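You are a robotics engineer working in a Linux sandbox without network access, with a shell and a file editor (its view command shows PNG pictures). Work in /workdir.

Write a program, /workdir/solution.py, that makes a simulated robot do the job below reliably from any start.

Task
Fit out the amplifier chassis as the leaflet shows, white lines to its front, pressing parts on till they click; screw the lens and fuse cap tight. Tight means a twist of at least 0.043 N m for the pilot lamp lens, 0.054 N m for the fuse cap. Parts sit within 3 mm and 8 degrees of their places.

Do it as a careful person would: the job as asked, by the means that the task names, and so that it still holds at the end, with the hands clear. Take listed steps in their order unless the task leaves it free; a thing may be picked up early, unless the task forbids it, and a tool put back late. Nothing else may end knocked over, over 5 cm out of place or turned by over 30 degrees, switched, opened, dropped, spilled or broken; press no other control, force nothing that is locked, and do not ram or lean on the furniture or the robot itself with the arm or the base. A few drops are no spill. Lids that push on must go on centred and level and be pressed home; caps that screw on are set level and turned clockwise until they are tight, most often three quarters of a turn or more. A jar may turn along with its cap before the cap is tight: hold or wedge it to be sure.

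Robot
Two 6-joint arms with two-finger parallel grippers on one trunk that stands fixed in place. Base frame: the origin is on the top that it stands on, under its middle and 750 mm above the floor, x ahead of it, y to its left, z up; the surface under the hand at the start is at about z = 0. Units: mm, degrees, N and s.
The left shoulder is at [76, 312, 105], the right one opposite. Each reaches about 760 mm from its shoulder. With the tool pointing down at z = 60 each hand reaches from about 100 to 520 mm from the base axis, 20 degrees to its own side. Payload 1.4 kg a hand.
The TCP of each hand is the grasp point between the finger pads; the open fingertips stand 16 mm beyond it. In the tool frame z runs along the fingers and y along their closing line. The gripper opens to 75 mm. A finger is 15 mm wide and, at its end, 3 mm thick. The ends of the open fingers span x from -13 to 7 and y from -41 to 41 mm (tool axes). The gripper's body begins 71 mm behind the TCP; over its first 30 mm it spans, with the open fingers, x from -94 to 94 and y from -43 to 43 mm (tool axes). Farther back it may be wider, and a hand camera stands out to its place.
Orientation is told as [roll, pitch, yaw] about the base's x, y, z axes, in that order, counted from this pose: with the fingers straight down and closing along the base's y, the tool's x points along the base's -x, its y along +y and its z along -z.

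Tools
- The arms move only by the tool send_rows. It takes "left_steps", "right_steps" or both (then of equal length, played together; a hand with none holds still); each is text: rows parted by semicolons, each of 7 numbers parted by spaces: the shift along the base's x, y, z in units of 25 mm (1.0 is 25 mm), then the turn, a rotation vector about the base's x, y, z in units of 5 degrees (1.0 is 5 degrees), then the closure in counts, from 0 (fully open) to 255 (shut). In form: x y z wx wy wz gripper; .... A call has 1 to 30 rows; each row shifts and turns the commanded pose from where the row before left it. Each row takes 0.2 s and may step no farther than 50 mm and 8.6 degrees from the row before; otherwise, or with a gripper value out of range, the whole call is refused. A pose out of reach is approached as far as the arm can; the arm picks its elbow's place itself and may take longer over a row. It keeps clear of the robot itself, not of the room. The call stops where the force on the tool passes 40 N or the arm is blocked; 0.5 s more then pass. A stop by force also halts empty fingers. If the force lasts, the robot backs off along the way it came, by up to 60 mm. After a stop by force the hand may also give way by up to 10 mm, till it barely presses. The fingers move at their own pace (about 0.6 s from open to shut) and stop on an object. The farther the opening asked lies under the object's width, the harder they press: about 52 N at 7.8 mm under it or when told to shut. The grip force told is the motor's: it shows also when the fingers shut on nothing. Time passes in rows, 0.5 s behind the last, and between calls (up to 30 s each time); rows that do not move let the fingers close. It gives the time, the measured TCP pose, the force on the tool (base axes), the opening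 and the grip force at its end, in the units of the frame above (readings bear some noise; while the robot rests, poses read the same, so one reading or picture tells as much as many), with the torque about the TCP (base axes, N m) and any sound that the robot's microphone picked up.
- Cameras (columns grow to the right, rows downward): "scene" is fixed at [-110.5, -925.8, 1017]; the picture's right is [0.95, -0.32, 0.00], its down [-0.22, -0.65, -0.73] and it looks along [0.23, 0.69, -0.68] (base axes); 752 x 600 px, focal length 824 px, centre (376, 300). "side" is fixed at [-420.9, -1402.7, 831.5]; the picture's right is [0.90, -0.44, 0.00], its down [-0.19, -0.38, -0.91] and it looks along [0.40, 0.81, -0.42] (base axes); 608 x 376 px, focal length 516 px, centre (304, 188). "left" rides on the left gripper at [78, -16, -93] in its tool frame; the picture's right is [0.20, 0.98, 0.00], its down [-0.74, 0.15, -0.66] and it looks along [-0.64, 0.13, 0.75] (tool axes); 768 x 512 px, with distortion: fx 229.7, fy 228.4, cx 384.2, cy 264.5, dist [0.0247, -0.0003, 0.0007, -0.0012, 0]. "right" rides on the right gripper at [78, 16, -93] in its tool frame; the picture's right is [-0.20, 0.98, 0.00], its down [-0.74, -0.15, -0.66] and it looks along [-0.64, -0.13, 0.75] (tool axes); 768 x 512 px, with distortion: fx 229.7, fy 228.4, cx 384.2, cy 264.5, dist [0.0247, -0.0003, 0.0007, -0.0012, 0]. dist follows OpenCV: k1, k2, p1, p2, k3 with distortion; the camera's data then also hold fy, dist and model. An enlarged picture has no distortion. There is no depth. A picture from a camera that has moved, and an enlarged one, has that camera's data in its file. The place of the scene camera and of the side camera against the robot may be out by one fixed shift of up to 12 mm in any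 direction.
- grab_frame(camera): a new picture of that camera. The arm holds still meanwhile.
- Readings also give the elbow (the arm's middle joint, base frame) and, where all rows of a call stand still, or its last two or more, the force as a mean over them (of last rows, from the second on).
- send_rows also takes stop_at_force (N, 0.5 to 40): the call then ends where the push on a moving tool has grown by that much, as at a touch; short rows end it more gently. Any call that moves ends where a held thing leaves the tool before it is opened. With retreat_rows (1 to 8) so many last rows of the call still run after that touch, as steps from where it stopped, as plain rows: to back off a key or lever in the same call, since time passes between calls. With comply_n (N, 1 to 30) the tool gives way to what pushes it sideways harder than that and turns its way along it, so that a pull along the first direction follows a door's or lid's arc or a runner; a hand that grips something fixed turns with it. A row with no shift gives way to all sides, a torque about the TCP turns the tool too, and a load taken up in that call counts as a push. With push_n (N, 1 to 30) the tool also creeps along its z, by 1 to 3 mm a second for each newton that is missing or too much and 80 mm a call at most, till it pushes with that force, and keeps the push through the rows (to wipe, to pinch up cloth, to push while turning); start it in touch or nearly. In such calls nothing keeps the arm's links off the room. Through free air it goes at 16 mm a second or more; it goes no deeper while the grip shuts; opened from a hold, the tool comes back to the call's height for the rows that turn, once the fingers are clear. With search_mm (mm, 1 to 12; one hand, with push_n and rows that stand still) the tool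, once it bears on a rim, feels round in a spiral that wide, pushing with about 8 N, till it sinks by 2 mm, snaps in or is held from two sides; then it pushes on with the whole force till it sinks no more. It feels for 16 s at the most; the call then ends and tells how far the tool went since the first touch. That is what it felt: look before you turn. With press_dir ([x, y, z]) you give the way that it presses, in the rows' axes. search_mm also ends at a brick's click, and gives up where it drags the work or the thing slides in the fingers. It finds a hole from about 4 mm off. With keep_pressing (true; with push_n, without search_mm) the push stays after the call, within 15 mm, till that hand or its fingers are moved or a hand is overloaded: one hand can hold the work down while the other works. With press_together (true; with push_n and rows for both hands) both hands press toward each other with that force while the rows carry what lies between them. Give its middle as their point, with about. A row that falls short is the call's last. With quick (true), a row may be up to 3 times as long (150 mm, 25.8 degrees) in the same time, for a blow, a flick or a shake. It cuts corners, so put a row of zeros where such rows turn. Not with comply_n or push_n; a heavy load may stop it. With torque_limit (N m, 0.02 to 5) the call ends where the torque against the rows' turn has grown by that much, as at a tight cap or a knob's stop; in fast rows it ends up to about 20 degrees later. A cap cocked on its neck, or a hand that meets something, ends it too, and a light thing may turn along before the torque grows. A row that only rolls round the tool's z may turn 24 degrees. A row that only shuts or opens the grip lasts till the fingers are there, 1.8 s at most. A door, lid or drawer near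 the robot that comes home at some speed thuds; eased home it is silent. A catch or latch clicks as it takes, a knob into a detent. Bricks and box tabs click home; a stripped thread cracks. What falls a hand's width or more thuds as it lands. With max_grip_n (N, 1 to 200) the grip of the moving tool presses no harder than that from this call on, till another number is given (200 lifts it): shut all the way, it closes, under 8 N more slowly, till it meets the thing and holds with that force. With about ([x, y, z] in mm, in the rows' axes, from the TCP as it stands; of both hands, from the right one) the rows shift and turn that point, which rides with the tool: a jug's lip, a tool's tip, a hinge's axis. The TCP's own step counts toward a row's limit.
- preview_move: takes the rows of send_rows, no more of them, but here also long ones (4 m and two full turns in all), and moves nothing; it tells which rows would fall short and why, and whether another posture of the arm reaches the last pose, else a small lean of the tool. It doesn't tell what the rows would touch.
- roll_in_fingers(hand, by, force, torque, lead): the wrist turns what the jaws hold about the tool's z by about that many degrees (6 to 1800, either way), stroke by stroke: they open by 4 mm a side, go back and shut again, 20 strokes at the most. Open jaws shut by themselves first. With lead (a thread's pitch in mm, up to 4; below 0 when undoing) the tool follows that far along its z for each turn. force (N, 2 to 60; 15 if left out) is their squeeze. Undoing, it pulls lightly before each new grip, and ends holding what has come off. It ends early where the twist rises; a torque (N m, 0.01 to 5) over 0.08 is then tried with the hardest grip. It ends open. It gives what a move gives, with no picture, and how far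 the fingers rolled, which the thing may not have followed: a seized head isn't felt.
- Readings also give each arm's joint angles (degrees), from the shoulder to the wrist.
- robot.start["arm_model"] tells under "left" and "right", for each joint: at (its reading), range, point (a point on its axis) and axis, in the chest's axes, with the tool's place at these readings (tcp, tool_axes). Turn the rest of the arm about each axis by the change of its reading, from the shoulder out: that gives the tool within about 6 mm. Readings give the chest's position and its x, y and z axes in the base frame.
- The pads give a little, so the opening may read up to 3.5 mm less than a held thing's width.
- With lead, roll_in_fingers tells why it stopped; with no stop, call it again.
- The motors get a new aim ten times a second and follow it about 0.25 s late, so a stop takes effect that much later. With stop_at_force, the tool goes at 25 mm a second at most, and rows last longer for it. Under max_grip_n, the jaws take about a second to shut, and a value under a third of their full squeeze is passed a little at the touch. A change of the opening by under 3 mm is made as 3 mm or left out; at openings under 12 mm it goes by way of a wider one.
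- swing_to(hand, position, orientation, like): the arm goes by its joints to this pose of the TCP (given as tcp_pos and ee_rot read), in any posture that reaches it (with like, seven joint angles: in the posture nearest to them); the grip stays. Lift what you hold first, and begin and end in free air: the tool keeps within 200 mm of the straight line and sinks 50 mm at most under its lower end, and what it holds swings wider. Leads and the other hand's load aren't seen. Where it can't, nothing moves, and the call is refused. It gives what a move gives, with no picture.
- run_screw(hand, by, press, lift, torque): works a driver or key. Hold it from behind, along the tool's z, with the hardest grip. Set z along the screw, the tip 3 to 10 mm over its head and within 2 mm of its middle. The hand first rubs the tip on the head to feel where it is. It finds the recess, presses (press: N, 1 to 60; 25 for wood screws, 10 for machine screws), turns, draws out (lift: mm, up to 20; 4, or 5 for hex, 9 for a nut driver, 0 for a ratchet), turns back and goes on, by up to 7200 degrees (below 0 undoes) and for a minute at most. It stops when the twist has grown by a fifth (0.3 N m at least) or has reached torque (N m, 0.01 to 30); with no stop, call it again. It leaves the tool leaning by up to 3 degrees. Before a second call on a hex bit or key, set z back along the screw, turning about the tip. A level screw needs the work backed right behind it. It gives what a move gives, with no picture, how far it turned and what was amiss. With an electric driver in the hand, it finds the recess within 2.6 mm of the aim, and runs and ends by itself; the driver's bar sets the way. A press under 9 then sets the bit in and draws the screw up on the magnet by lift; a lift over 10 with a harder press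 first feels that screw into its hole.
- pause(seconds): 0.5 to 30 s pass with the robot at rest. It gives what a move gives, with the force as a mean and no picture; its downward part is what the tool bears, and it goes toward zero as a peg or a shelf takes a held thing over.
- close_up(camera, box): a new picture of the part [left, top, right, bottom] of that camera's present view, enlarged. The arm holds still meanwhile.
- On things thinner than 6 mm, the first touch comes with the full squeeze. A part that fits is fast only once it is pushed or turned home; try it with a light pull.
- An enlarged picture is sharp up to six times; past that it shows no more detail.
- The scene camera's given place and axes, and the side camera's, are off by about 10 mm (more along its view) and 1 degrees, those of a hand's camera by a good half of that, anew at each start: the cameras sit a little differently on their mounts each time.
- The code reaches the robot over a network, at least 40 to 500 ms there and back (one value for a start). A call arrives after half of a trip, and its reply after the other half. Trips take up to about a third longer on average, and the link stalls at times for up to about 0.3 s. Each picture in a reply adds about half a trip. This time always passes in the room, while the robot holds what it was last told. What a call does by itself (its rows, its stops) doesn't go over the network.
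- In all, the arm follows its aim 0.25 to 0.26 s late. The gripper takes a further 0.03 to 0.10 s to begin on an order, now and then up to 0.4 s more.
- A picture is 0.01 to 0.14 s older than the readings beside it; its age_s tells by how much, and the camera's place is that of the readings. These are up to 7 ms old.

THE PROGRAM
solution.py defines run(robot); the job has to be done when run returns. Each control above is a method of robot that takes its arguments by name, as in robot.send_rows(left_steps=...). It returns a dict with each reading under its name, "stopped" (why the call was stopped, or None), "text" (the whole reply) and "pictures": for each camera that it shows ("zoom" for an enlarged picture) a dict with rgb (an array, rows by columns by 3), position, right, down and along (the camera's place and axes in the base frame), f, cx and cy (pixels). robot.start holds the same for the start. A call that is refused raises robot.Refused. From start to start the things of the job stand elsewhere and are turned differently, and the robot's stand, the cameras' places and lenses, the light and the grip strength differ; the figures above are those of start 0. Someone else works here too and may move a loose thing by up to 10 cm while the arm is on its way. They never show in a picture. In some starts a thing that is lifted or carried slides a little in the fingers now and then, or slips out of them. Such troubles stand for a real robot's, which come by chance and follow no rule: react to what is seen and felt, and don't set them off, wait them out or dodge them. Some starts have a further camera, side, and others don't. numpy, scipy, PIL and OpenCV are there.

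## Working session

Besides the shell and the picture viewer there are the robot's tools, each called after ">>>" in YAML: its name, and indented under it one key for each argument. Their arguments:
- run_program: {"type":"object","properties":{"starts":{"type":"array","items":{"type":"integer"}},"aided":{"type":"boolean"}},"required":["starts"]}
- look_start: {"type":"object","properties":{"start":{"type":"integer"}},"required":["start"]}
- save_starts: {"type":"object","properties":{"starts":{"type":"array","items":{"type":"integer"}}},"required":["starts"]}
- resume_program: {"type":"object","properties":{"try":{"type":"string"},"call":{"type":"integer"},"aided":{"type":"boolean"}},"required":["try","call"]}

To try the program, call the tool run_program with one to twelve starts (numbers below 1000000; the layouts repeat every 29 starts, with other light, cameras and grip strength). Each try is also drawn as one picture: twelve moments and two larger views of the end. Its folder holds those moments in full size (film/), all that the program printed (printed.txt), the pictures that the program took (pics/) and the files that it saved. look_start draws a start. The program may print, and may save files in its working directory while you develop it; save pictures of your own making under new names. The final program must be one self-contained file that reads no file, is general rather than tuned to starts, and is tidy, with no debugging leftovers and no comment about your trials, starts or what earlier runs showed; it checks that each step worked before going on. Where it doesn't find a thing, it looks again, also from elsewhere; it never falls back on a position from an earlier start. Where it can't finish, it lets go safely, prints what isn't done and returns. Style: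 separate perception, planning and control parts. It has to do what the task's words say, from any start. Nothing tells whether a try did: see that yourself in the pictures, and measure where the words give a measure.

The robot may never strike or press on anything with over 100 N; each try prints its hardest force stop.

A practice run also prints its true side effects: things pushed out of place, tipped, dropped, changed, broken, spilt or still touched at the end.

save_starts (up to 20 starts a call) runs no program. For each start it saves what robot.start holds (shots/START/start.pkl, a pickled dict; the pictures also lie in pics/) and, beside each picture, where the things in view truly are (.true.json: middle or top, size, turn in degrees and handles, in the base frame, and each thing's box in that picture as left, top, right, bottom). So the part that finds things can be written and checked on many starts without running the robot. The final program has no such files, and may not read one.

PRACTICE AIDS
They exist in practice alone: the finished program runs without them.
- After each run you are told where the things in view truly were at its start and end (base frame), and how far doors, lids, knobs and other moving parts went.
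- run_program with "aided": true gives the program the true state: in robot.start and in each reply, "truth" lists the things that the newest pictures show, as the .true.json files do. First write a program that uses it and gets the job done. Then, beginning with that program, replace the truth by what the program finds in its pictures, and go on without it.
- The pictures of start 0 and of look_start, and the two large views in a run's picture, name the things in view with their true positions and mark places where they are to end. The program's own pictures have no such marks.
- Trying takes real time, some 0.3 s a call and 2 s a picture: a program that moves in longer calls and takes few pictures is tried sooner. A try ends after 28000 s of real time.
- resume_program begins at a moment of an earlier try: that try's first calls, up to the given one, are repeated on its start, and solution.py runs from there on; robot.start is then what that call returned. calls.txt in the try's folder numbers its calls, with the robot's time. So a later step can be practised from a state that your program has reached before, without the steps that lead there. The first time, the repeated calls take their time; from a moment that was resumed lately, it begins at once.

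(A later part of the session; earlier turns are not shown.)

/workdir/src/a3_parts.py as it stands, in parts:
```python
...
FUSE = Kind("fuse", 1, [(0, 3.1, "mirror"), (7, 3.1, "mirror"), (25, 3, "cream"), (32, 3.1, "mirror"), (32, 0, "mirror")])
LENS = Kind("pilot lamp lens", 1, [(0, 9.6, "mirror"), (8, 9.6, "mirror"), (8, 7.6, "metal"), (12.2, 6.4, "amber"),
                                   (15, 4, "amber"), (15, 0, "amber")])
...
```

```bash
cd /workdir && f(){ awk "/LET FALL $2 \[/{p=1} p{print} /RESULT/{if(p)exit}" runs/044_start$1/log.txt | grep -E "FALL|FELL|searched|TAKE|again|PRINT|RESULT|inhand|grip moved|NUDGE|inplace" | sed -E 's/^ *[0-9]+ +//; s/cam[0-9.]+ //; s/ +/ /g' | cut -c1-${4:-135} | head -$3; }; for s in 301 310 311; do echo == $s; f $s fuse 16; done; for s in 302 305; do echo == $s; f $s fuse 26; done
```

```text
== 301
147 LET FALL fuse [-60.7 214.7 95.8] t0.7 | err [ 0.3 -1.3 -0.2] t1
155 again #19 True moved 7.1 like 0.47 fuse [ 23.9 289.4 11.1] t84.9
158 again #20 True moved 7.3 like 0.40 fuse [ 30. 285.4 11.5] t90.0
164 again #22 False moved 0.0 like 0.17 fuse [-136. 199.2 3. ] t90.0
167 again #23 unplaced False moved 0.0 like 0.00 fuse [-136. 199.2 3. ] t90.0
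176 again #25 False moved 0.0 like -0.10 fuse [ 95. 297.8 6.9] t90.0
185 again #26 False moved 0.0 like 0.00 fuse [ 95. 297.8 6.9] t90.0
192 again #28 True moved 6.3 like 0.50 fuse [-79.1 113.6 63.1] t93.3
192 searched True ['fuse [-79.1 113.6 63.1] t93.3']
195 FELL []
195 TAKE left ROLL c1.3 [-79.1 113.6 63.1] t93 lean87 h-16 gap0 tool7>7 to [-81.5 82.8 64. ] t93
203 again #29 True moved 1.8 like 0.37 fuse [-79.8 112. 63.4] t90.0
204 NUDGE way [-1.6 -45.2 0.6] tip [-76.7 144.7 62.8] z [-0.4 0.6 -10. ] true (array([-60., 217., 25.]), -180.0, 0)
224 again #30 True moved 5.1 like 0.65 fuse [-79.7 62.8 62.8] t90.0
224 NUDGED fuse [-79.7 62.8 62.8] t90.0 true None
224 TAKE right SEAT c22.9 [-79.7 62.8 62.8] t90 lean45 h33 gap6 tool45>45 to [-59. -160. 66.] t0
== 310
151 LET FALL fuse [-87.8 170.9 87.8] t0.2 | err [ 0.2 -0.1 -0.2] t1
160 again #19 True moved 3.0 like 0.60 fuse [-78.9 67.8 62.7] t90.0
160 searched True ['fuse [-78.9 67.8 62.7] t90.0']
162 FELL [((-88, 171, 25), 0)]
162 TAKE left ROLL c4.2 [-78.9 67.8 62.7] t90 lean88 h-10 gap0 tool10>10 to [-78.7 33.1 62.7] t90
169 again #20 True moved 0.9 like 0.55 fuse [-79.7 67.7 62.9] t90.0
171 NUDGE way [0.9 -50.6 -0.2] tip [-87.1 93.9 64.3] z [-1.7 0.3 -9.8] true (array([-88., 171., 25.]), -180.0, 0)
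192 again #21 True moved 3.4 like 0.67 fuse [-79.6 20.3 61.9] t90.0
192 NUDGED fuse [-79.6 20.3 61.9] t90.0 true (array([-88., 171., 25.]), -180.0, 0)
192 TAKE left park c54.3 [-79.6 20.3 61.9] t90 lean78 h25 gap6 tool12>12 to [-79. 340. 12.1] t90
201 again #22 True moved 0.5 like 0.51 fuse [-79.2 20.3 62.1] t90.0
208 grip moved [1.3 -0. 0.1] foot[-79.2 36.3 62.1] t90.0 F[0.6 -0.8 6.1] Mz0.02 gap0.0 g39 aim[-1.3 1.5 -3.9]
209 PRINT fuse: the fingers did not close on the fuse
214 TAKE left park c59.2 [-79.2 20.3 62.1] t90 lean90 h14 gap6 tool0>0 to [-81.1 347. 12.1] t90
217 again #23 True moved 6.1 like 0.48 fuse [-79. 26.4 62.1] t90.0
224 grip moved [-0.5 0.6 0.2] foot[-79.1 42.4 62.1] t90.0 F[-0.3 -0.9 5.5] Mz-0.04 gap0.0 g38 aim[0.2 0.1 -4.4]
== 311
139 LET FALL fuse [ -59. -223.2 107.5] t0.3 | err [-2. -1.2 0.5] t1
155 again #19 True moved 14.7 like 0.65 fuse [ -47.5 -216.3 16.3] t73.3 | err [ 9.5 6.7 -8.7] t0
155 searched True ['fuse [ -47.5 -216.3 16.3] t73.3 | err [ 9.5 6.7 -8.7] t0']
157 FELL [((-57, -223, 25), 0)]
157 TAKE right SEAT c18.9 [-47.5 -216.3 16.3] t73 lean45 h33 gap6 tool31>45 to [-59. -160. 66.] t0
159 again #20 unplaced True moved 4.6 like 0.62 fuse [ -44.9 -215.9 12.5] t90.0 | err [ 12.1 7.1 -12.5] t0
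159 TAKE left ROLL c-2.0 [-44.9 -215.9 12.5] t90 lean96 h20 gap0 tool13>13 to [-28. -212.3 12.5] t90
176 again #21 False moved 0.0 like 0.00 fuse [ -44.9 -215.9 12.5] t90.0 | err [ 12.1 7.1 -12.5] t0
181 again #22 False moved 0.0 like -0.53 fuse [ -44.9 -215.9 12.5] t90.0 | err [ 12.1 7.1 -12.5] t0
202 again #26 False moved 0.0 like 0.18 fuse [ 105.9 -180.1 10. ] t90.0
205 again #27 unplaced False moved 0.0 like 0.00 fuse [ 105.9 -180.1 10. ] t90.0
212 searched True ['fuse [-78.1 -28.8 62.7] t90.0']
212 TAKE right SEAT c24.0 [-78.1 -28.8 62.7] t90 lean45 h33 gap6 tool45>45 to [-59. -160. 66.] t0
225 again #29 True moved 8.1 like 0.53 fuse [-82.5 -34.2 66.8] t106.3
225 TAKE left park c52.9 [-82.5 -34.2 66.8] t106 lean105 h13 gap6 tool1>15 to [-81.1 287. 12.1] t90
241 again #30 True moved 3.6 like 0.28 fuse [-80.3 -31.6 67.7] t114.2
== 302
129 LET FALL fuse [-52.5 167.7 121.6] t0.2 | err [ 0.5 -0.3 -0.4] t0
133 searched True ['fuse [-80.2 113.5 62.7] t90.0']
135 FELL [((-33, 174, 62), 90)]
135 TAKE left ROLL c14.6 [-80.2 113.5 62.7] t90 lean89 h-18 gap0 tool8>8 to [-80.1 145. 62.7] t90
167 again #19 True moved 4.1 like 0.27 fuse [-80.5 109.4 63.3] t90.0
169 NUDGE way [0.5 51.6 -0.5] tip [-85.3 75.2 64.3] z [-1.4 -0.2 -9.9] true (array([-33., 174., 62.]), -163.0, 90)
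189 again #20 True moved 34.9 like 0.65 fuse [-52.8 139.1 63. ] t90.0
189 NUDGED fuse [-52.8 139.1 63. ] t90.0 true (array([-33., 174., 62.]), -163.0, 90)
189 TAKE left park c52.4 [-52.8 139.1 63. ] t90 lean90 h16 gap6 tool0>0 to [-81.1 287. 12.1] t90
196 again #21 False moved 0.0 like -0.62 fuse [-52.8 139.1 63. ] t90.0
200 searched True ['fuse [-33.6 174. 62.2] t90.0 | err [-0.6 0. 0.2] t90']
200 TAKE left park c52.7 [-33.6 174. 62.2] t90 lean90 h20 gap6 tool0>0 to [-81.1 287. 12.1] t90
206 again #23 True moved 0.6 like 0.56 fuse [-33.1 174.2 62.3] t90.0 | err [-0.1 0.2 0.3] t90
213 grip moved [-0. -0. -0.1] foot[-48.4 169.5 62.3] t90.0 F[1. 0.4 4.1] Mz0.01 gap5.0 g51 aim[-1.3 -0.3 -3.9]
222 inhand #24 by [-0.3 -0.1 -0.3] like 0.61 fuse [-95.1 293. 26.5] t90.0 | err [-0.1 -0. -0.5] t89
229 TAKE left SEAT c20.1 [-94.7 296. 12.5] t90 lean50 h30 gap6 tool40>50 to [-59. -160. 66.] t0
232 again #25 True moved 1.9 like 1.04 fuse [-96.1 294.8 11.9] t90.0 | err [-0.1 -0.2 -0.1] t90
238 grip moved [0.4 -0.3 0.1] foot[-82.3 286.6 11.9] t90.0 F[-1.2 1.1 1.5] Mz-0.02 gap5.3 g51 aim[-2. -0.5 -2.4]
250 inhand #26 by [0. 0.4 -0.9] like 0.06 fuse [ -58.5 -158.6 105.3] t0.3 | err [-0.5 -0.6 0.3] t0
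268 inplace #27 unplaced False like -0.05 fuse [ -59. -160. 75.] t0.0 | err [0. 0. 0.] t0
274 inplace #28 False like 0.19 fuse [ -59. -160. 75.] t0.0 | err [0. 0. 0.] t0
278 inplace #29 True like 0.37 fuse [ -59. -160. 75.] t0.0 | err [0. 0. 0.] t0
278 RESULT fuse [((-33, 174, 62), 90)] FITTED (array([ -59., -160., 75.]), 67.0, 0) 147s
== 305
174 LET FALL fuse [ -57.7 -118.9 118.3] t0.9 | err [-0.7 -0.9 0.3] t1
186 searched True ['fuse [ -62.8 -134.1 62.4] t90.0 | err [ 0.2 -0.1 0.4] t90']
189 FELL [((-63, -134, 62), 90)]
189 TAKE right park c60.5 [-62.8 -134.1 62.4] t90 lean90 h16 gap6 tool0>0 to [-63.9 -267. 12.1] t90
199 again #19 True moved 0.4 like 0.97 fuse [ -62.5 -134.4 62.3] t90.0 | err [ 0.5 -0.4 0.3] t90
207 grip moved [-0.3 -0.1 -0. ] foot[-68.2 -149.4 62.3] t90.0 F[0.5 0.1 2.8] Mz0.01 gap4.6 g59 aim[0.3 -0.3 -3.6]
217 inhand #20 by [0.1 -0.4 -0.1] like 0.79 fuse [ -50.9 -275.3 29.9] t89.7 | err [ 0.1 -0.3 0.9] t90
227 TAKE right park c59.6 [-49.4 -274.6 12.6] t90 lean90 h16 gap6 tool0>0 to [-66. -275. 12.1] t90
231 again #21 True moved 1.1 like 0.90 fuse [ -49.5 -275.2 11.7] t90.0 | err [ 0.5 -0.2 -0.3] t90
239 grip moved [0.2 0.5 -0.1] foot[-63.3 -267.2 11.7] t90.0 F[1.3 -1.2 6. ] Mz0.02 gap4.6 g59 aim[-0.9 -0.8 -4.1]
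245 inhand #22 by [-0. -0.2 -0.2] like 0.63 fuse [ -47.1 -275.4 28.8] t89.4 | err [ 0.9 -0.4 -0.2] t90
255 TAKE right park c39.1 [-50.5 -275.7 11.8] t90 lean66 h16 gap6 tool24>66 to [-20. -35. 59.] t0
258 again #23 True moved 1.1 like 1.05 fuse [ -50.9 -276.7 12.1] t90.0 | err [ 0.1 -0.7 0.1] t90
267 grip moved [-0.3 0.5 0.1] foot[-66.9 -276.7 12.1] t90.0 F[0.8 0.5 2. ] Mz0.07 gap5.0 g59 aim[1. -0.7 -2.7]
277 inhand #24 unplaced by [0.2 0. -0.1] like -0.06 fuse [-19.1 -34.9 91.8] t0.2 | err [-0.1 2.1 -1.2] t180
287 TAKE right SEAT c7.9 [-19.9 -34. 73.4] t0 lean0 h38 gap6 tool0>0 to [-59. -160. 59.] t0
295 again #25 True moved 2.2 like 0.51 fuse [-20.2 -35.6 74.9] t0.0 | err [-0.2 0.4 -0.1] t180
301 grip moved [0.3 -0.1 -0.9] foot[-20.2 -35.6 58.9] t0.0 F[0.2 0.9 0. ] Mz-0.01 gap5.0 g59 aim[-0.7 -1. 0.6]
307 inhand #26 by [0.3 -0.9 -0.5] like 0.52 fuse [ -60.9 -158.7 102.5] t0.1 | err [ 0.1 0.3 -0.5] t180
322 inplace #27 True like 0.46 fuse [ -59. -160. 75.] t0.0 | err [0. 0. 0.] t180
322 RESULT fuse [((-63, -134, 62), 90)] FITTED (array([ -59., -160., 75.]), -123.0, 180) 144s
```

```bash
cd /workdir && f(){ awk "/LET FALL $2 \[/{p=1} p{print} /RESULT/{if(p)exit}" runs/044_start$1/log.txt | grep -E "FELL|searched|TAKE|again|PRINT|RESULT|grip moved|NUDGE|inhand" | sed -E 's/^ *[0-9]+ +//; s/cam[0-9.]+ //; s/ +/ /g; s/pilot lam//; s/foot.*gap/gap/; s/ aim.*//' | cut -c1-${4:-120} | head -$3; }; for s in 302 303 306 309 310 311; do echo == $s; f $s "pilot lam" 14; done
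```

```text
== 302
619 again #57 True moved 0.7 like 0.41  [ -32.1 -226.9 17.7] t116.0 | err [3.9 2.1 0.7] t139
619 searched True [' [ -32.1 -226.9 17.7] t116.0 | err [3.9 2.1 0.7] t139']
621 FELL [((-36, -229, 17), 139)]
621 TAKE left park c64.2 [-32.1 -226.9 17.7] t116 lean135 h-3 gap19 tool19>30 to [-87.9 -305.2 24.9] t110
633 again #58 True moved 2.2 like 0.44  [ -32.8 -228. 15.9] t0.0 | err [ 3.2 1. -1.1] t139
633 TAKE left SEAT c23.3 [-32.8 -228. 15.9] t0 lean0 h20 gap19 tool0>0 to [-59. -95. 59.5] t0
639 again #59 True moved 5.5 like 0.38  [ -36.2 -228.1 20.2] t35.3 | err [-0.2 0.9 3.2] t139
666 again #63 True moved 5.0 like 0.33  [ -30.1 -228.6 16.4] t0.0 | err [ 5.9 0.4 -0.6] t139
669 again #64 True moved 4.1 like 0.44  [ -32.9 -227. 18.9] t113.7 | err [3.1 2. 1.9] t139
671 searched True [' [ -31.8 -226.6 16.9] t122.4 | err [ 4.2 2.4 -0.1] t139']
671 PRINT p lens: no way is found to take a pilot lamp lens
674 TAKE left park c71.3 [-31.8 -226.6 16.9] t122 lean135 h-6 gap19 tool15>32 to [-87.9 -305.2 24.8] t109
692 again #66 True moved 5.0 like 0.34  [ -33.9 -231.2 17. ] t0.0 | err [ 2.1 -2.2 -0. ] t139
692 TAKE left SEAT c22.5 [-33.9 -231.2 17. ] t0 lean0 h18 gap19 tool0>0 to [-59. -95. 59.5] t0
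== 303
573 again #48 True moved 1.7 like 0.30  [ 1.8 -61.3 66.3] t0.0 | err [ 2.8 -0.3 -0.7] t180
573 searched True [' [ 1.8 -61.3 66.3] t0.0 | err [ 2.8 -0.3 -0.7] t180']
575 FELL [((-1, -61, 67), 180)]
575 TAKE right park c42.5 [1.8 -61.3 66.3] t0 lean12 h19 gap19 tool12>12 to [-95. -245. 9.] t0
589 again #49 True moved 4.8 like 0.54  [ -3. -60.6 66.1] t31.8 | err [-2. 0.4 -0.9] t180
589 TAKE right park c88.9 [-3. -60.6 66.1] t32 lean37 h20 gap19 tool7>37 to [-20. -440. 9.] t0
595 again #50 True moved 2.4 like 0.50  [ -2.3 -60.2 68.4] t26.7 | err [-1.3 0.8 1.4] t180
600 grip moved [-0.2 1.3 1. ] gap18.0 g15
614 inhand #51 by [-1.5 -2. -0.5] like 0.45  [ -22. -442. 28.6] t0.6 | err [ 1. -4. 0.6] t154
622 TAKE right park c36.2 [-18.7 -441.3 18.2] t0 lean0 h18 gap19 tool0>0 to [-95. -290. 9.] t0
626 again #52 True moved 6.2 like 0.57  [ -20. -435.3 19. ] t46.9 | err [ 2. -1.3 2. ] t180
626 TAKE right park c40.7 [-20. -435.3 19. ] t47 lean40 h18 gap19 tool10>40 to [-95. -245. 9.] t0
633 again #53 True moved 5.0 like 0.59  [ -23.2 -432.1 16.8] t0.0 | err [-1.2 1.9 -0.2] t180
633 TAKE right park c37.2 [-23.2 -432.1 16.8] t0 lean0 h18 gap19 tool0>0 to [-95. -290. 9.] t0
== 306
587 again #61 True moved 2.1 like 0.71  [ -58.6 -142.7 68. ] t90.0 | err [0.4 0.3 0. ] t90
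587 searched True [' [ -58.6 -142.7 68. ] t90.0 | err [0.4 0.3 0. ] t90']
587 FELL [((-59, -143, 68), 90)]
587 TAKE left ROLL c-2.4 [-58.6 -142.7 68. ] t90 lean100 h12 gap0 tool11>11 to [-66.8 -135.4 68. ] t90
599 again #62 True moved 0.5 like 0.62  [ -58.9 -142.8 68.5] t90.0 | err [0.1 0.2 0.5] t90
601 NUDGE way [-0.5 8.6 -0.4] tip [-51.4 -141.2 77.2] z [1.8 -0.5 -9.8] true (array([ -59., -143., 68.]), -173.0, 90)
611 again #63 True moved 5.5 like 0.49  [ -57.6 -129.5 67.9] t60.4 | err [ 0.4 -0.5 0.9] t139
611 NUDGED  [ -57.6 -129.5 67.9] t60.4 | err [ 0.4 -0.5 0.9] t139 true (array([ -58., -129., 67.]), -125.0, 139)
611 TAKE left park c37.2 [-57.6 -129.5 67.9] t60 lean66 h14 gap19 tool6>44 to [-67.7 400.7 13.3] t22
620 again #64 True moved 2.6 like 0.49  [ -60.2 -129.5 67.5] t109.9 | err [-2.2 -0.5 0.5] t139
620 TAKE left park c52.1 [-60.2 -129.5 67.5] t110 lean105 h0 gap19 tool8>15 to [-20. -237.5 18.6] t90
624 again #65 True moved 1.8 like 0.58  [ -61.8 -130.3 67.3] t107.0 | err [-3.8 -1.3 0.3] t139
631 grip moved [0.4 -0.5 0.9] gap18.5 g15
639 inhand #66 unplaced SLID by [1.4 -10.7 -9. ] like 0.76  [ -19.6 -257.3 30.1] t89.8 | err [ 2.4 -14.3 -7.9] t156
== 309
195 again #22 True moved 3.4 like 0.56  [ -85.4 -253. 17.6] t90.0 | err [1.6 4. 0.6] t139
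195 searched True [' [ -85.4 -253. 17.6] t90.0 | err [1.6 4. 0.6] t139']
198 FELL [((-87, -257, 17), 139)]
198 TAKE left park c60.4 [-85.4 -253. 17.6] t90 lean90 h11 gap19 tool0>0 to [-73.5 -263.7 18.6] t90
211 again #23 True moved 8.0 like 0.39  [ -90.2 -259.3 16.3] t0.0 | err [-3.2 -2.3 -0.7] t139
211 TAKE left SEAT c21.1 [-90.2 -259.3 16.3] t0 lean0 h18 gap19 tool0>0 to [-59. -95. 59.5] t0
215 again #24 True moved 5.7 like 0.60  [ -87.3 -255.3 19.2] t36.1 | err [-0.3 1.7 2.2] t139
215 TAKE left SEAT c24.2 [-87.3 -255.3 19.2] t36 lean0 h20 gap19 tool36>0 to [-59. -95. 59.5] t0
220 again #25 unplaced True moved 1.9 like 0.58  [ -87.7 -256.7 20.3] t47.4 | err [-0.7 0.3 3.3] t139
220 TAKE left park c37.9 [-87.7 -256.7 20.3] t47 lean12 h19 gap19 tool35>12 to [-80. -245. 9.] t0
224 again #26 unplaced True moved 3.5 like 0.58  [ -85.4 -259.2 21.2] t65.5 | err [ 1.6 -2.2 4.2] t139
224 TAKE right park c37.0 [-85.4 -259.2 21.2] t66 lean66 h14 gap19 tool2>44 to [-78. -247. 13.3] t22
237 again #27 True moved 6.7 like 0.54  [ -87.6 -253.9 17.9] t110.7 | err [-0.6 3.1 0.9] t139
237 TAKE right park c62.0 [-87.6 -253.9 17.9] t111 lean120 h-2 gap19 tool11>28 to [-80. -267.5 19.2] t92
== 310
760 again #76 True moved 5.0 like 0.38  [ -10.8 -275.5 15.9] t0.0 | err [ 3.2 4.5 -1.1] t139
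763 again #77 False moved 0.0 like -0.23  [ -10.8 -275.5 15.9] t0.0 | err [ 3.2 4.5 -1.1] t139
770 again #79 False moved 0.0 like 0.18  [ -14.4 -277.2 16.6] t0.0 | err [-0.4 2.8 -0.4] t139
773 again #80 True moved 4.0 like 0.38  [ -10.9 -275.1 16.3] t0.0 | err [ 3.1 4.9 -0.7] t139
779 again #82 True moved 4.6 like 0.30  [ -16.6 -276.7 16. ] t0.0 | err [-2.6 3.3 -1. ] t139
782 again #83 True moved 3.8 like 0.54  [ -12.9 -277. 16.6] t28.3 | err [ 1.1 3. -0.4] t139
788 again #85 True moved 4.2 like 0.30  [ -16.5 -277. 15.7] t0.0 | err [-2.5 3. -1.3] t139
791 again #86 True moved 6.1 like 0.37  [ -10.6 -275.3 15.6] t0.0 | err [ 3.4 4.7 -1.4] t139
797 again #88 unplaced False moved 0.0 like -0.09  [ 91.2 -179.4 10.1] t104.7
800 again #89 False moved 0.0 like 0.00  [ 91.2 -179.4 10.1] t104.7
809 again #92 unplaced True moved 4.9 like 0.58  [-210.8 -199.7 9.3] t92.4
812 again #93 unplaced True moved 7.2 like 0.37  [-217. -203.4 9.8] t90.0
825 searched False []
828 FELL []
== 311
827 searched False []
827 FELL []
1019 RESULT p lens [] TIME 236s
```

```bash
cd /workdir && grep -B14 -A4 "RESULT pilot" runs/044_start304/log.txt | cut -c1-220; for s in 305 308; do grep -B4 "RESULT red" runs/044_start$s/log.txt | cut -c1-160; done; grep -h "travel off" runs/044*/log.txt | cut -c1-150 | head -20; sed -n 80,191p src/f_paths.py
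```

```text
 263   511   grip moved [-0.5 0.4 -0.5] foot[16.9 -296.9 10.1] t0.0 F[-0.6 -0.9 0.7] Mz0.01 gap17.5 g57 aim[0.1 -0.4 0.7]
 264   513   taken foot[18. -299.1 37.9] t0.5 F[-1.2 3.5 -0.9] Mz0.00 gap17.5 g57 aim[-0.9 2.3 -2.9]
 265   515    travel off 5.2/0.7 2s [-70.2 40.4 56.4 72. -7.8 -51.6] [-70.4 40.2 55.7 72.3 -7.9 -51.9]
 265   515 LET FALL black kno [ -39.1 -277.6 74.4] t0.2 l145 | err [-2.1 -0.6 1.4] t0 dl1
 266   516   release foot[-39.1 -277.6 65.4] t0.2 F[2.3 -3.1 0.7] Mz0.03 gap17.5 g57 aim[-1. -2.2 4.6] moved [0.2 0.2 0.4]
 267   517  SEARCH black knob [-39.1 -277.6 74.4]
 271   526  searched True ['black kno [ -36.3 -277.1 18.2] t0.0 l144 | err [ 1.7 -0.1 0.2] t0 dl0']
 272   530    get_clear right [0.1 0.4 -0.3]
 272   530 FELL [((-38, -277, 18), 0)]
 272   530 SEAT shaft 2 black knob cpu 216 mem 322 real 1085
 272   530  TAKE left SEAT c8.7 [-36.3 -277.1 18.2] t0 lean0 h23 gap18 tool0>0 to [-59. 117. 61.] t0
 276   540   again #55 cam0.5 True moved 1.3 like 0.83 black kno [ -37.4 -277.4 18.9] t0.0 l145 | err [ 0.6 -0.4 0.9] t0 dl1
 277   542 RESULT black knob [((-38, -277, 18), 0)] RECOVERED 25s
 279   551  TAKE right SEAT c16.6 [80.6 -284.4 17.8] t0 lean0 h18 gap19 tool0>0 to [-59. -95. 59.5] t0
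 280   558 RESULT pilot lamp lens ? the right arm is held up 7s
 281   559    > stopped in row 1 (right hand): the held thing left the tool; the commanded pose is now the measured one
 281   559 PRINT While clearing away: the right arm was stopped: stopped in row 1 (right hand): the held thing left the tool; the commanded pose is now the measured one.
 281   559  TAKE left SEAT c7.4 [-115.8 -133. 21.7] t0 lean0 h28 gap21 tool0>0 to [-59. -160. 70.5] t0
 285   574   again #56 cam0.4 True moved 0.2 like 0.91 fuse cap [-115.7 -133. 21.8] t0.0 | err [ 0.3 0. -0.2] t0
 268   510    > heard: snap
 268   510   press 20 foot[-57.7 166.1 60.1] t0.2 F[-2. 1.8 17.6] Mz-0.01 gap17.9 g59 aim[13.6 -7.7 -18.1] CLICK
 270   513   release foot[-58.9 166.2 60.9] t0.2 F[-1.8 1. -2.1] Mz0.02 gap17.9 g60 aim[-0.1 -1.1 0.1] moved [-0.1 -0.3 -0.2]
 273   514   inplace #40 cam0.3 True like 0.76 red knob [-59. 165. 70.] t0.0 l180
 273   514 RESULT red knob [((-35, -229, 18), 0)] FITTED (array([ -35., -229.,   18.]), -115.0, 0) 77s
 334   652    > heard: snap
 334   652   press 20 foot[-57.6 163.6 60.5] t0.2 F[-1.8 1.8 17.8] Mz0.03 gap17.6 g53 aim[17.6 -14.1 -17.2] CLICK
 336   655   release foot[-59. 165. 61.1] t0.1 F[0.5 -0.6 1. ] Mz0.03 gap17.6 g53 aim[-0. -0.2 -0.1] moved [-0.5 -0.3 -1.5]
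 339   656   inplace #52 cam0.5 True like 0.78 red knob [-59. 165. 70.] t0.0 l180
 339   656 RESULT red knob [((64, -238, 18), 0)] FITTED (array([-100.,  343.,   18.]), 1.0, 0) 182s
  21    36    travel off 5.9/0.6 4s [23.9 -13.2 112.8 75.9 -8.8 95.8] [23.4 -12.5 112.5 75. -8.7 95.3]
  46    89    travel off 0.9/0.6 29s [49.6 -28.5 108.5 79.5 -0.1 -0.3] [50. -28. 108. 80. 0. 0.]
 348   800    travel off 3.2/0.8 15s [49.9 -27.9 107.8 79.6 0.5 0.2] [50. -28. 108. 80. 0. 0.]
 360   831    travel off 5.8/0.4 10s [-67. 16.7 90.4 70.7 1.7 99.9] [-66.2 17.1 89.7 71.4 1.6 100.6]
 399   909    travel off 3.7/0.8 14s [21.8 -16. 144. 50.6 -23.9 94.4] [20.9 -15.7 145. 49.4 -24.6 93.7]
  46    78    travel off 2.1/0.5 27s [50.3 -28. 108.4 79.6 0.6 0.2] [50. -28. 108. 80. 0. 0.]
 466   915    travel off 5.5/0.6 8s [49.4 -27.5 106.6 80.5 -0.6 -0.3] [50. -28. 108. 80. 0. 0.]
  47    79    travel off 2.3/0.7 27s [50. -28. 107.9 79.5 0.2 0.4] [50. -28. 108. 80. 0. 0.]
  99   167    travel off 1.8/0.6 32s [2.3 -16.3 122.1 83.2 1.8 -25.4] [2.2 -15.9 122.3 83.2 2.1 -25.7]
 346   593    travel off 7.7/0.5 10s [-58.7 43.9 59.1 76.3 2.4 106.3] [-58.2 45. 58.2 76.4 2.2 106.8]
 373   656    travel off 1.7/0.3 17s [50.5 -27.6 107.5 80.2 0.4 0.3] [50. -28. 108. 80. 0. 0.]
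 418   768    travel off 2.5/0.5 15s [48.9 -28.3 108.5 79.7 -0.5 -0.6] [50. -28. 108. 80. 0. 0.]
  48    91    travel off 1.0/0.4 29s [50.2 -28.1 108.3 79.7 0.2 -0.2] [50. -28. 108. 80. 0. 0.]
  47    90    travel off 3.1/0.5 27s [50.7 -27.7 107.6 79.8 0.4 0.4] [50. -28. 108. 80. 0. 0.]
 211   408    travel off 3.1/0.3 35s [49. -27.6 107.3 80.6 -0.3 -0.8] [50. -28. 108. 80. 0. 0.]
 265   515    travel off 5.2/0.7 2s [-70.2 40.4 56.4 72. -7.8 -51.6] [-70.4 40.2 55.7 72.3 -7.9 -51.9]
  46    94    travel off 2.1/0.4 30s [50.1 -27.8 108.3 79.7 0.4 0.1] [50. -28. 108. 80. 0. 0.]
 251   480    travel off 6.2/0.9 5s [-48.4 -28.1 107.2 80.1 0.4 1.1] [-50. -28. 108. 80. 0. 0.]
 291   559    travel off 2.1/0.5 14s [70. -13.3 133.4 62.5 0.9 -102.2] [70. -12.9 133.4 62.3 0.4 -102.1]
  47    77    travel off 2.6/0.6 26s [49.3 -28.1 107.7 80. -0.1 -0.2] [50. -28. 108. 80. 0. 0.]

    def spare(q):
        wanted = min([margin] + [clear + 0.2 * clearance.travel(q, end) for end, clear in ends])
        return clearance.of_arm(q) - wanted

    def reach(a, b):
        """How much of the way from a to b is free."""
        length, done = clearance.travel(a, b), 0.0
        room = spare(a)
        while done < length:
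            ahead = min(length, done + max(7.0, 0.8 * room))
            room = spare(a + (b - a) * ahead / length)
            if room < 0:
                return done / length
            done = ahead
        return 1.0

    if reach(start, goal) == 1.0:
        return [start, goal]
    kinematics = clearance.model.kinematics
    low = np.maximum(np.minimum(start, goal) - (25, 35, 45, 50, 30, 50), kinematics.low + 5)
    high = np.minimum(np.maximum(start, goal) + (25, 12, 20, 20, 30, 50), kinematics.high - 5)
    trees = [[[start]], [[goal]]]
    ceiling = max(kinematics.forward(start)[2, 3], kinematics.forward(goal)[2, 3], 140.0) + 40
    for attempt in range(500):
        target, tips = min(RANDOM.uniform(low, high, (8, 6)), key=lambda q: max(kinematics.forward(q)[2, 3], ceiling + attempt / 2)), []
        for tree in trees[::1 if attempt % 2 else -1]:
            branch = min(tree, key=lambda path: clearance.travel(path[-1], target))
            share = reach(branch[-1], target)
            if share == 0:
                break
            target = branch[-1] + (target - branch[-1]) * (share if share == 1 else 0.85 * share)
            tree.append(branch + [target])
            tips.append(share)
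        if len(tips) == 2 and tips[1] == 1.0:
            return shorten(trees[0][-1] + trees[1][-1][-2::-1], reach)
    return None


def shorten(path, reach):
    """Drops corners of a path and draws the others in, as far as it stays clear."""
    for attempt in range(12):
        i = 1
        while i < len(path) - 1:
            before, corner, after = path[i - 1:i + 2]
            if attempt % 4 == 0 and reach(before, after) == 1.0:
                del path[i]
                continue
            middle = before + (after - before) * RANDOM.uniform(0.2, 0.8)
            drawn = corner + (middle - corner) * RANDOM.uniform(0.0, 0.7, 6)
            if reach(before, drawn) == 1.0 and reach(drawn, after) == 1.0:
                path[i] = drawn
            i += 1
    return path


def way_clear(clearance, q):
    """Where the tool gets farthest from things by a short straight move, without first coming nearer to them."""
    model, kinematics = clearance.model, clearance.model.kinematics
    tool, start = model.tool(q), clearance.of_arm(q)
    best, merit = tool, min(start, 18.0)
    for main in (-tool[:3, 2], EZ):
        for way in [main] + [unit(main + aside * level(a)) for aside in (0.35, 1.0, 4.0) for a in range(0, 360, 45)]:
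            for far in range(5, 76, 5):
                T = shifted(tool, far * way)
                posture = model.joints(T)
                if kinematics.margin(posture) < min(kinematics.margin(q), 1.0) or clearance.of_arm(posture) < min(start, 4.0) - 1.2:
                    break
                worth = min(clearance.of_arm(posture), 18.0) - far / 40 - 2 * norm(way - main)
                best, merit = max((best, merit), (T, worth), key=lambda option: option[1])
    return best


def way_out(clearance, tool, part, rise=25.0):
    """The tool's poses that lift a part it has just gripped, drawing it out sideways first if that is clearer."""
    model = clearance.model
    if part.tilt < 60:
        return [shifted(tool, rise * part.axis)]

    def squeeze(aside):
        steps = [aside * share for share in (0.3, 0.6, 1)] + [aside + rise * share * EZ for share in (0.2, 0.5, 1)]
        beyond = min(model.kinematics.margin(model.joints(shifted(tool, step))) for step in (aside, steps[-1])) < 0
        return sum(max(0.0, 1.5 - clearance.of_hand(shifted(tool, step))) for step in steps) + norm(aside) / 20 + 100 * beyond

    aside = min([0 * EZ] + [far * level(a) + 0.5 * EZ for far in (5, 12, 25, 38, 50) for a in range(0, 360, 30)], key=squeeze)
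    return [shifted(tool, aside), shifted(tool, aside + rise * EZ)]


def tool_turns(tilts, yaw_step):
    """Orientations of the tool: pointing down or leaning by these angles, at every heading."""
    leans = [rot(level(a) * tilt) for tilt in tilts for a in range(0, 360, 45 if tilt else 360)]
    return np.array([lean @ rot(EZ * yaw) @ TOOL_DOWN for lean in leans for yaw in range(0, 360, yaw_step)])


LOOKING_TURNS = tool_turns((0, 10, 20, 30, 42), 15)


def viewpoint(clearance, now, eye, target, margin=22.0, heading_wanted=None):
    """A clear posture, close to the present one, with the camera at eye and the target well in its picture."""
    model = clearance.model
    lens = vec(CAMERA_AT[0], -16 * model.kinematics.sign_of_side, CAMERA_AT[2])
    way = unit(target - eye) @ LOOKING_TURNS
    down = np.degrees(np.arctan2(-way[:, 0], way[:, 2]))
    across = np.degrees(np.arcsin(way[:, 1]))
    off_centre = np.hypot((down - 14) / 9, across / 22)
    poses = np.array([pose(R, eye - R @ lens) for R in LOOKING_TURNS[off_centre < 1]]).reshape(-1, 4, 4)
    postures = model.rough_joints(poses)
    cost = np.linalg.norm((postures - now) * clearance.LEVERS, axis=1) + 110 * off_centre[off_centre < 1]
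    if heading_wanted is not None:
        cost += 8 * np.abs(wrap(np.degrees(np.arctan2(-poses[:, 1, 0], -poses[:, 0, 0])) - heading_wanted))
    reached = model.kinematics.margin(postures) > 5
    return next((q for q in postures[reached][np.argsort(cost[reached])][:40] if clearance.of_arm(q) > margin), None)
```

```bash
cd /workdir && md5sum solution.py bak/solution_v18.py && wc -l src/*.py && grep -n "def can_be" -A45 src/*.py | head -120
```

```text
b04b5d07d6b57c9713c66ede2e86ba14  solution.py
b04b5d07d6b57c9713c66ede2e86ba14  bak/solution_v18.py
   227 src/a1_geometry.py
   155 src/a2_bench.py
   153 src/a3_parts.py
    68 src/b_view.py
   387 src/c_register.py
   201 src/d_scan.py
   335 src/e_find.py
   191 src/f_paths.py
   477 src/g_moves.py
   234 src/h_arm.py
   275 src/i_cell.py
   441 src/j_job.py
  3144 total
src/e_find.py:75:def can_be(part, scans, ground):
src/e_find.py-76-    """Whether a pose is worth weighing: a part can rest there and, if it is a lying shield, its shading is in sight."""
src/e_find.py-77-    return (ground.barred.distances(part.middle[None]).min() > 0.4 * part.kind.radius
src/e_find.py-78-            and (part.kind is not SHIELD or not 60 < part.tilt < 120 or any(shading(part, scan) for scan in scans)))
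src/e_find.py-79-
src/e_find.py-80-
src/e_find.py-81-def echo(part, scans):
src/e_find.py-82-    """The likeness that a lying part also has one length farther on, as it has along any plain strip."""
src/e_find.py-83-    shifts = [way * part.kind.length * part.axis for way in (1, -1) if part.tilt > 70]
src/e_find.py-84-    return max([0.0] + [likeness(Part(part.kind, shifted(part.T, shift)), scans) for shift in shifts])
src/e_find.py-85-
src/e_find.py-86-
src/e_find.py-87-def refine(part, scans, ground, shift, lean, sharpnesses, draws=120):
src/e_find.py-88-    """A resting part, moved by about this shift and lean (toward its x and y) to where it fits the pictures best."""
src/e_find.py-89-    kind, middle, R, lean = part.kind, part.middle, part.T[:3, :3], np.radians(lean) * np.ones(2)
src/e_find.py-90-    for sharpness in sharpnesses:
src/e_find.py-91-        def poses(changes):
src/e_find.py-92-            return middle + changes[:, :3], unit(R[:, 2] + changes[:, 3:] @ R[:, :2].T)
src/e_find.py-93-
src/e_find.py-94-        def score(changes):
src/e_find.py-95-            middles, axes = poses(changes)
src/e_find.py-96-            gap = ground.gap(kind, middles, axes)
src/e_find.py-97-            return support_for(kind, middles, axes, scans, sharpness) - 0.25 * kind.length * np.log(1 + (gap / 2) ** 2)
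src/e_find.py-98-
src/e_find.py-99-        change, fit = best_guess(score, np.diag(vec(shift, shift, shift / 2, *lean)), 2 * draws, 4, draws)
src/e_find.py-100-        (middle,), (axis,) = poses(change[None])
src/e_find.py-101-        R, shift, lean = frame_on_axis(axis, R[:, 0]), shift * 0.4, lean * 0.4
src/e_find.py-102-    return placed(kind, middle, axis, R[:, 0], fit)
src/e_find.py-103-
src/e_find.py-104-
src/e_find.py-105-def settled(part, scans, ground, shift, lean, sharpnesses, draws=120):
src/e_find.py-106-    """Like refine, but a part is taken to stand upright or to lie flat unless the pictures clearly deny it."""
src/e_find.py-107-    kind = part.kind
src/e_find.py-108-    free = refine(part, scans, ground, shift, lean, sharpnesses, draws)
src/e_find.py-109-    if abs(free.tilt - 90 - 57 * kind.droop) < 12:
src/e_find.py-110-        true = placed(kind, free.middle, level(heading(free.axis)) - kind.droop * EZ, EZ)
src/e_find.py-111-        true = refine(true, scans, ground, shift / 2, (0, lean / 2), sharpnesses, draws // 2)
src/e_find.py-112-    elif abs(free.tilt - 90) > 65:
src/e_find.py-113-        axis = np.sign(free.axis[2]) * EZ
src/e_find.py-114-        true = placed(kind, free.middle + 0.3 * kind.length * axis[2] * (free.axis - axis), axis, free.T[:3, 0])
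src/e_find.py-115-        true = refine(true, scans, ground, max(shift / 2, angle_between(axis, free.axis) / 8), 0, sharpnesses, draws // 2)
src/e_find.py-116-        if not kind.pins[0]:
src/e_find.py-117-            return true
src/e_find.py-118-    else:
src/e_find.py-119-        return free
src/e_find.py-120-    true.score *= 1.15
```

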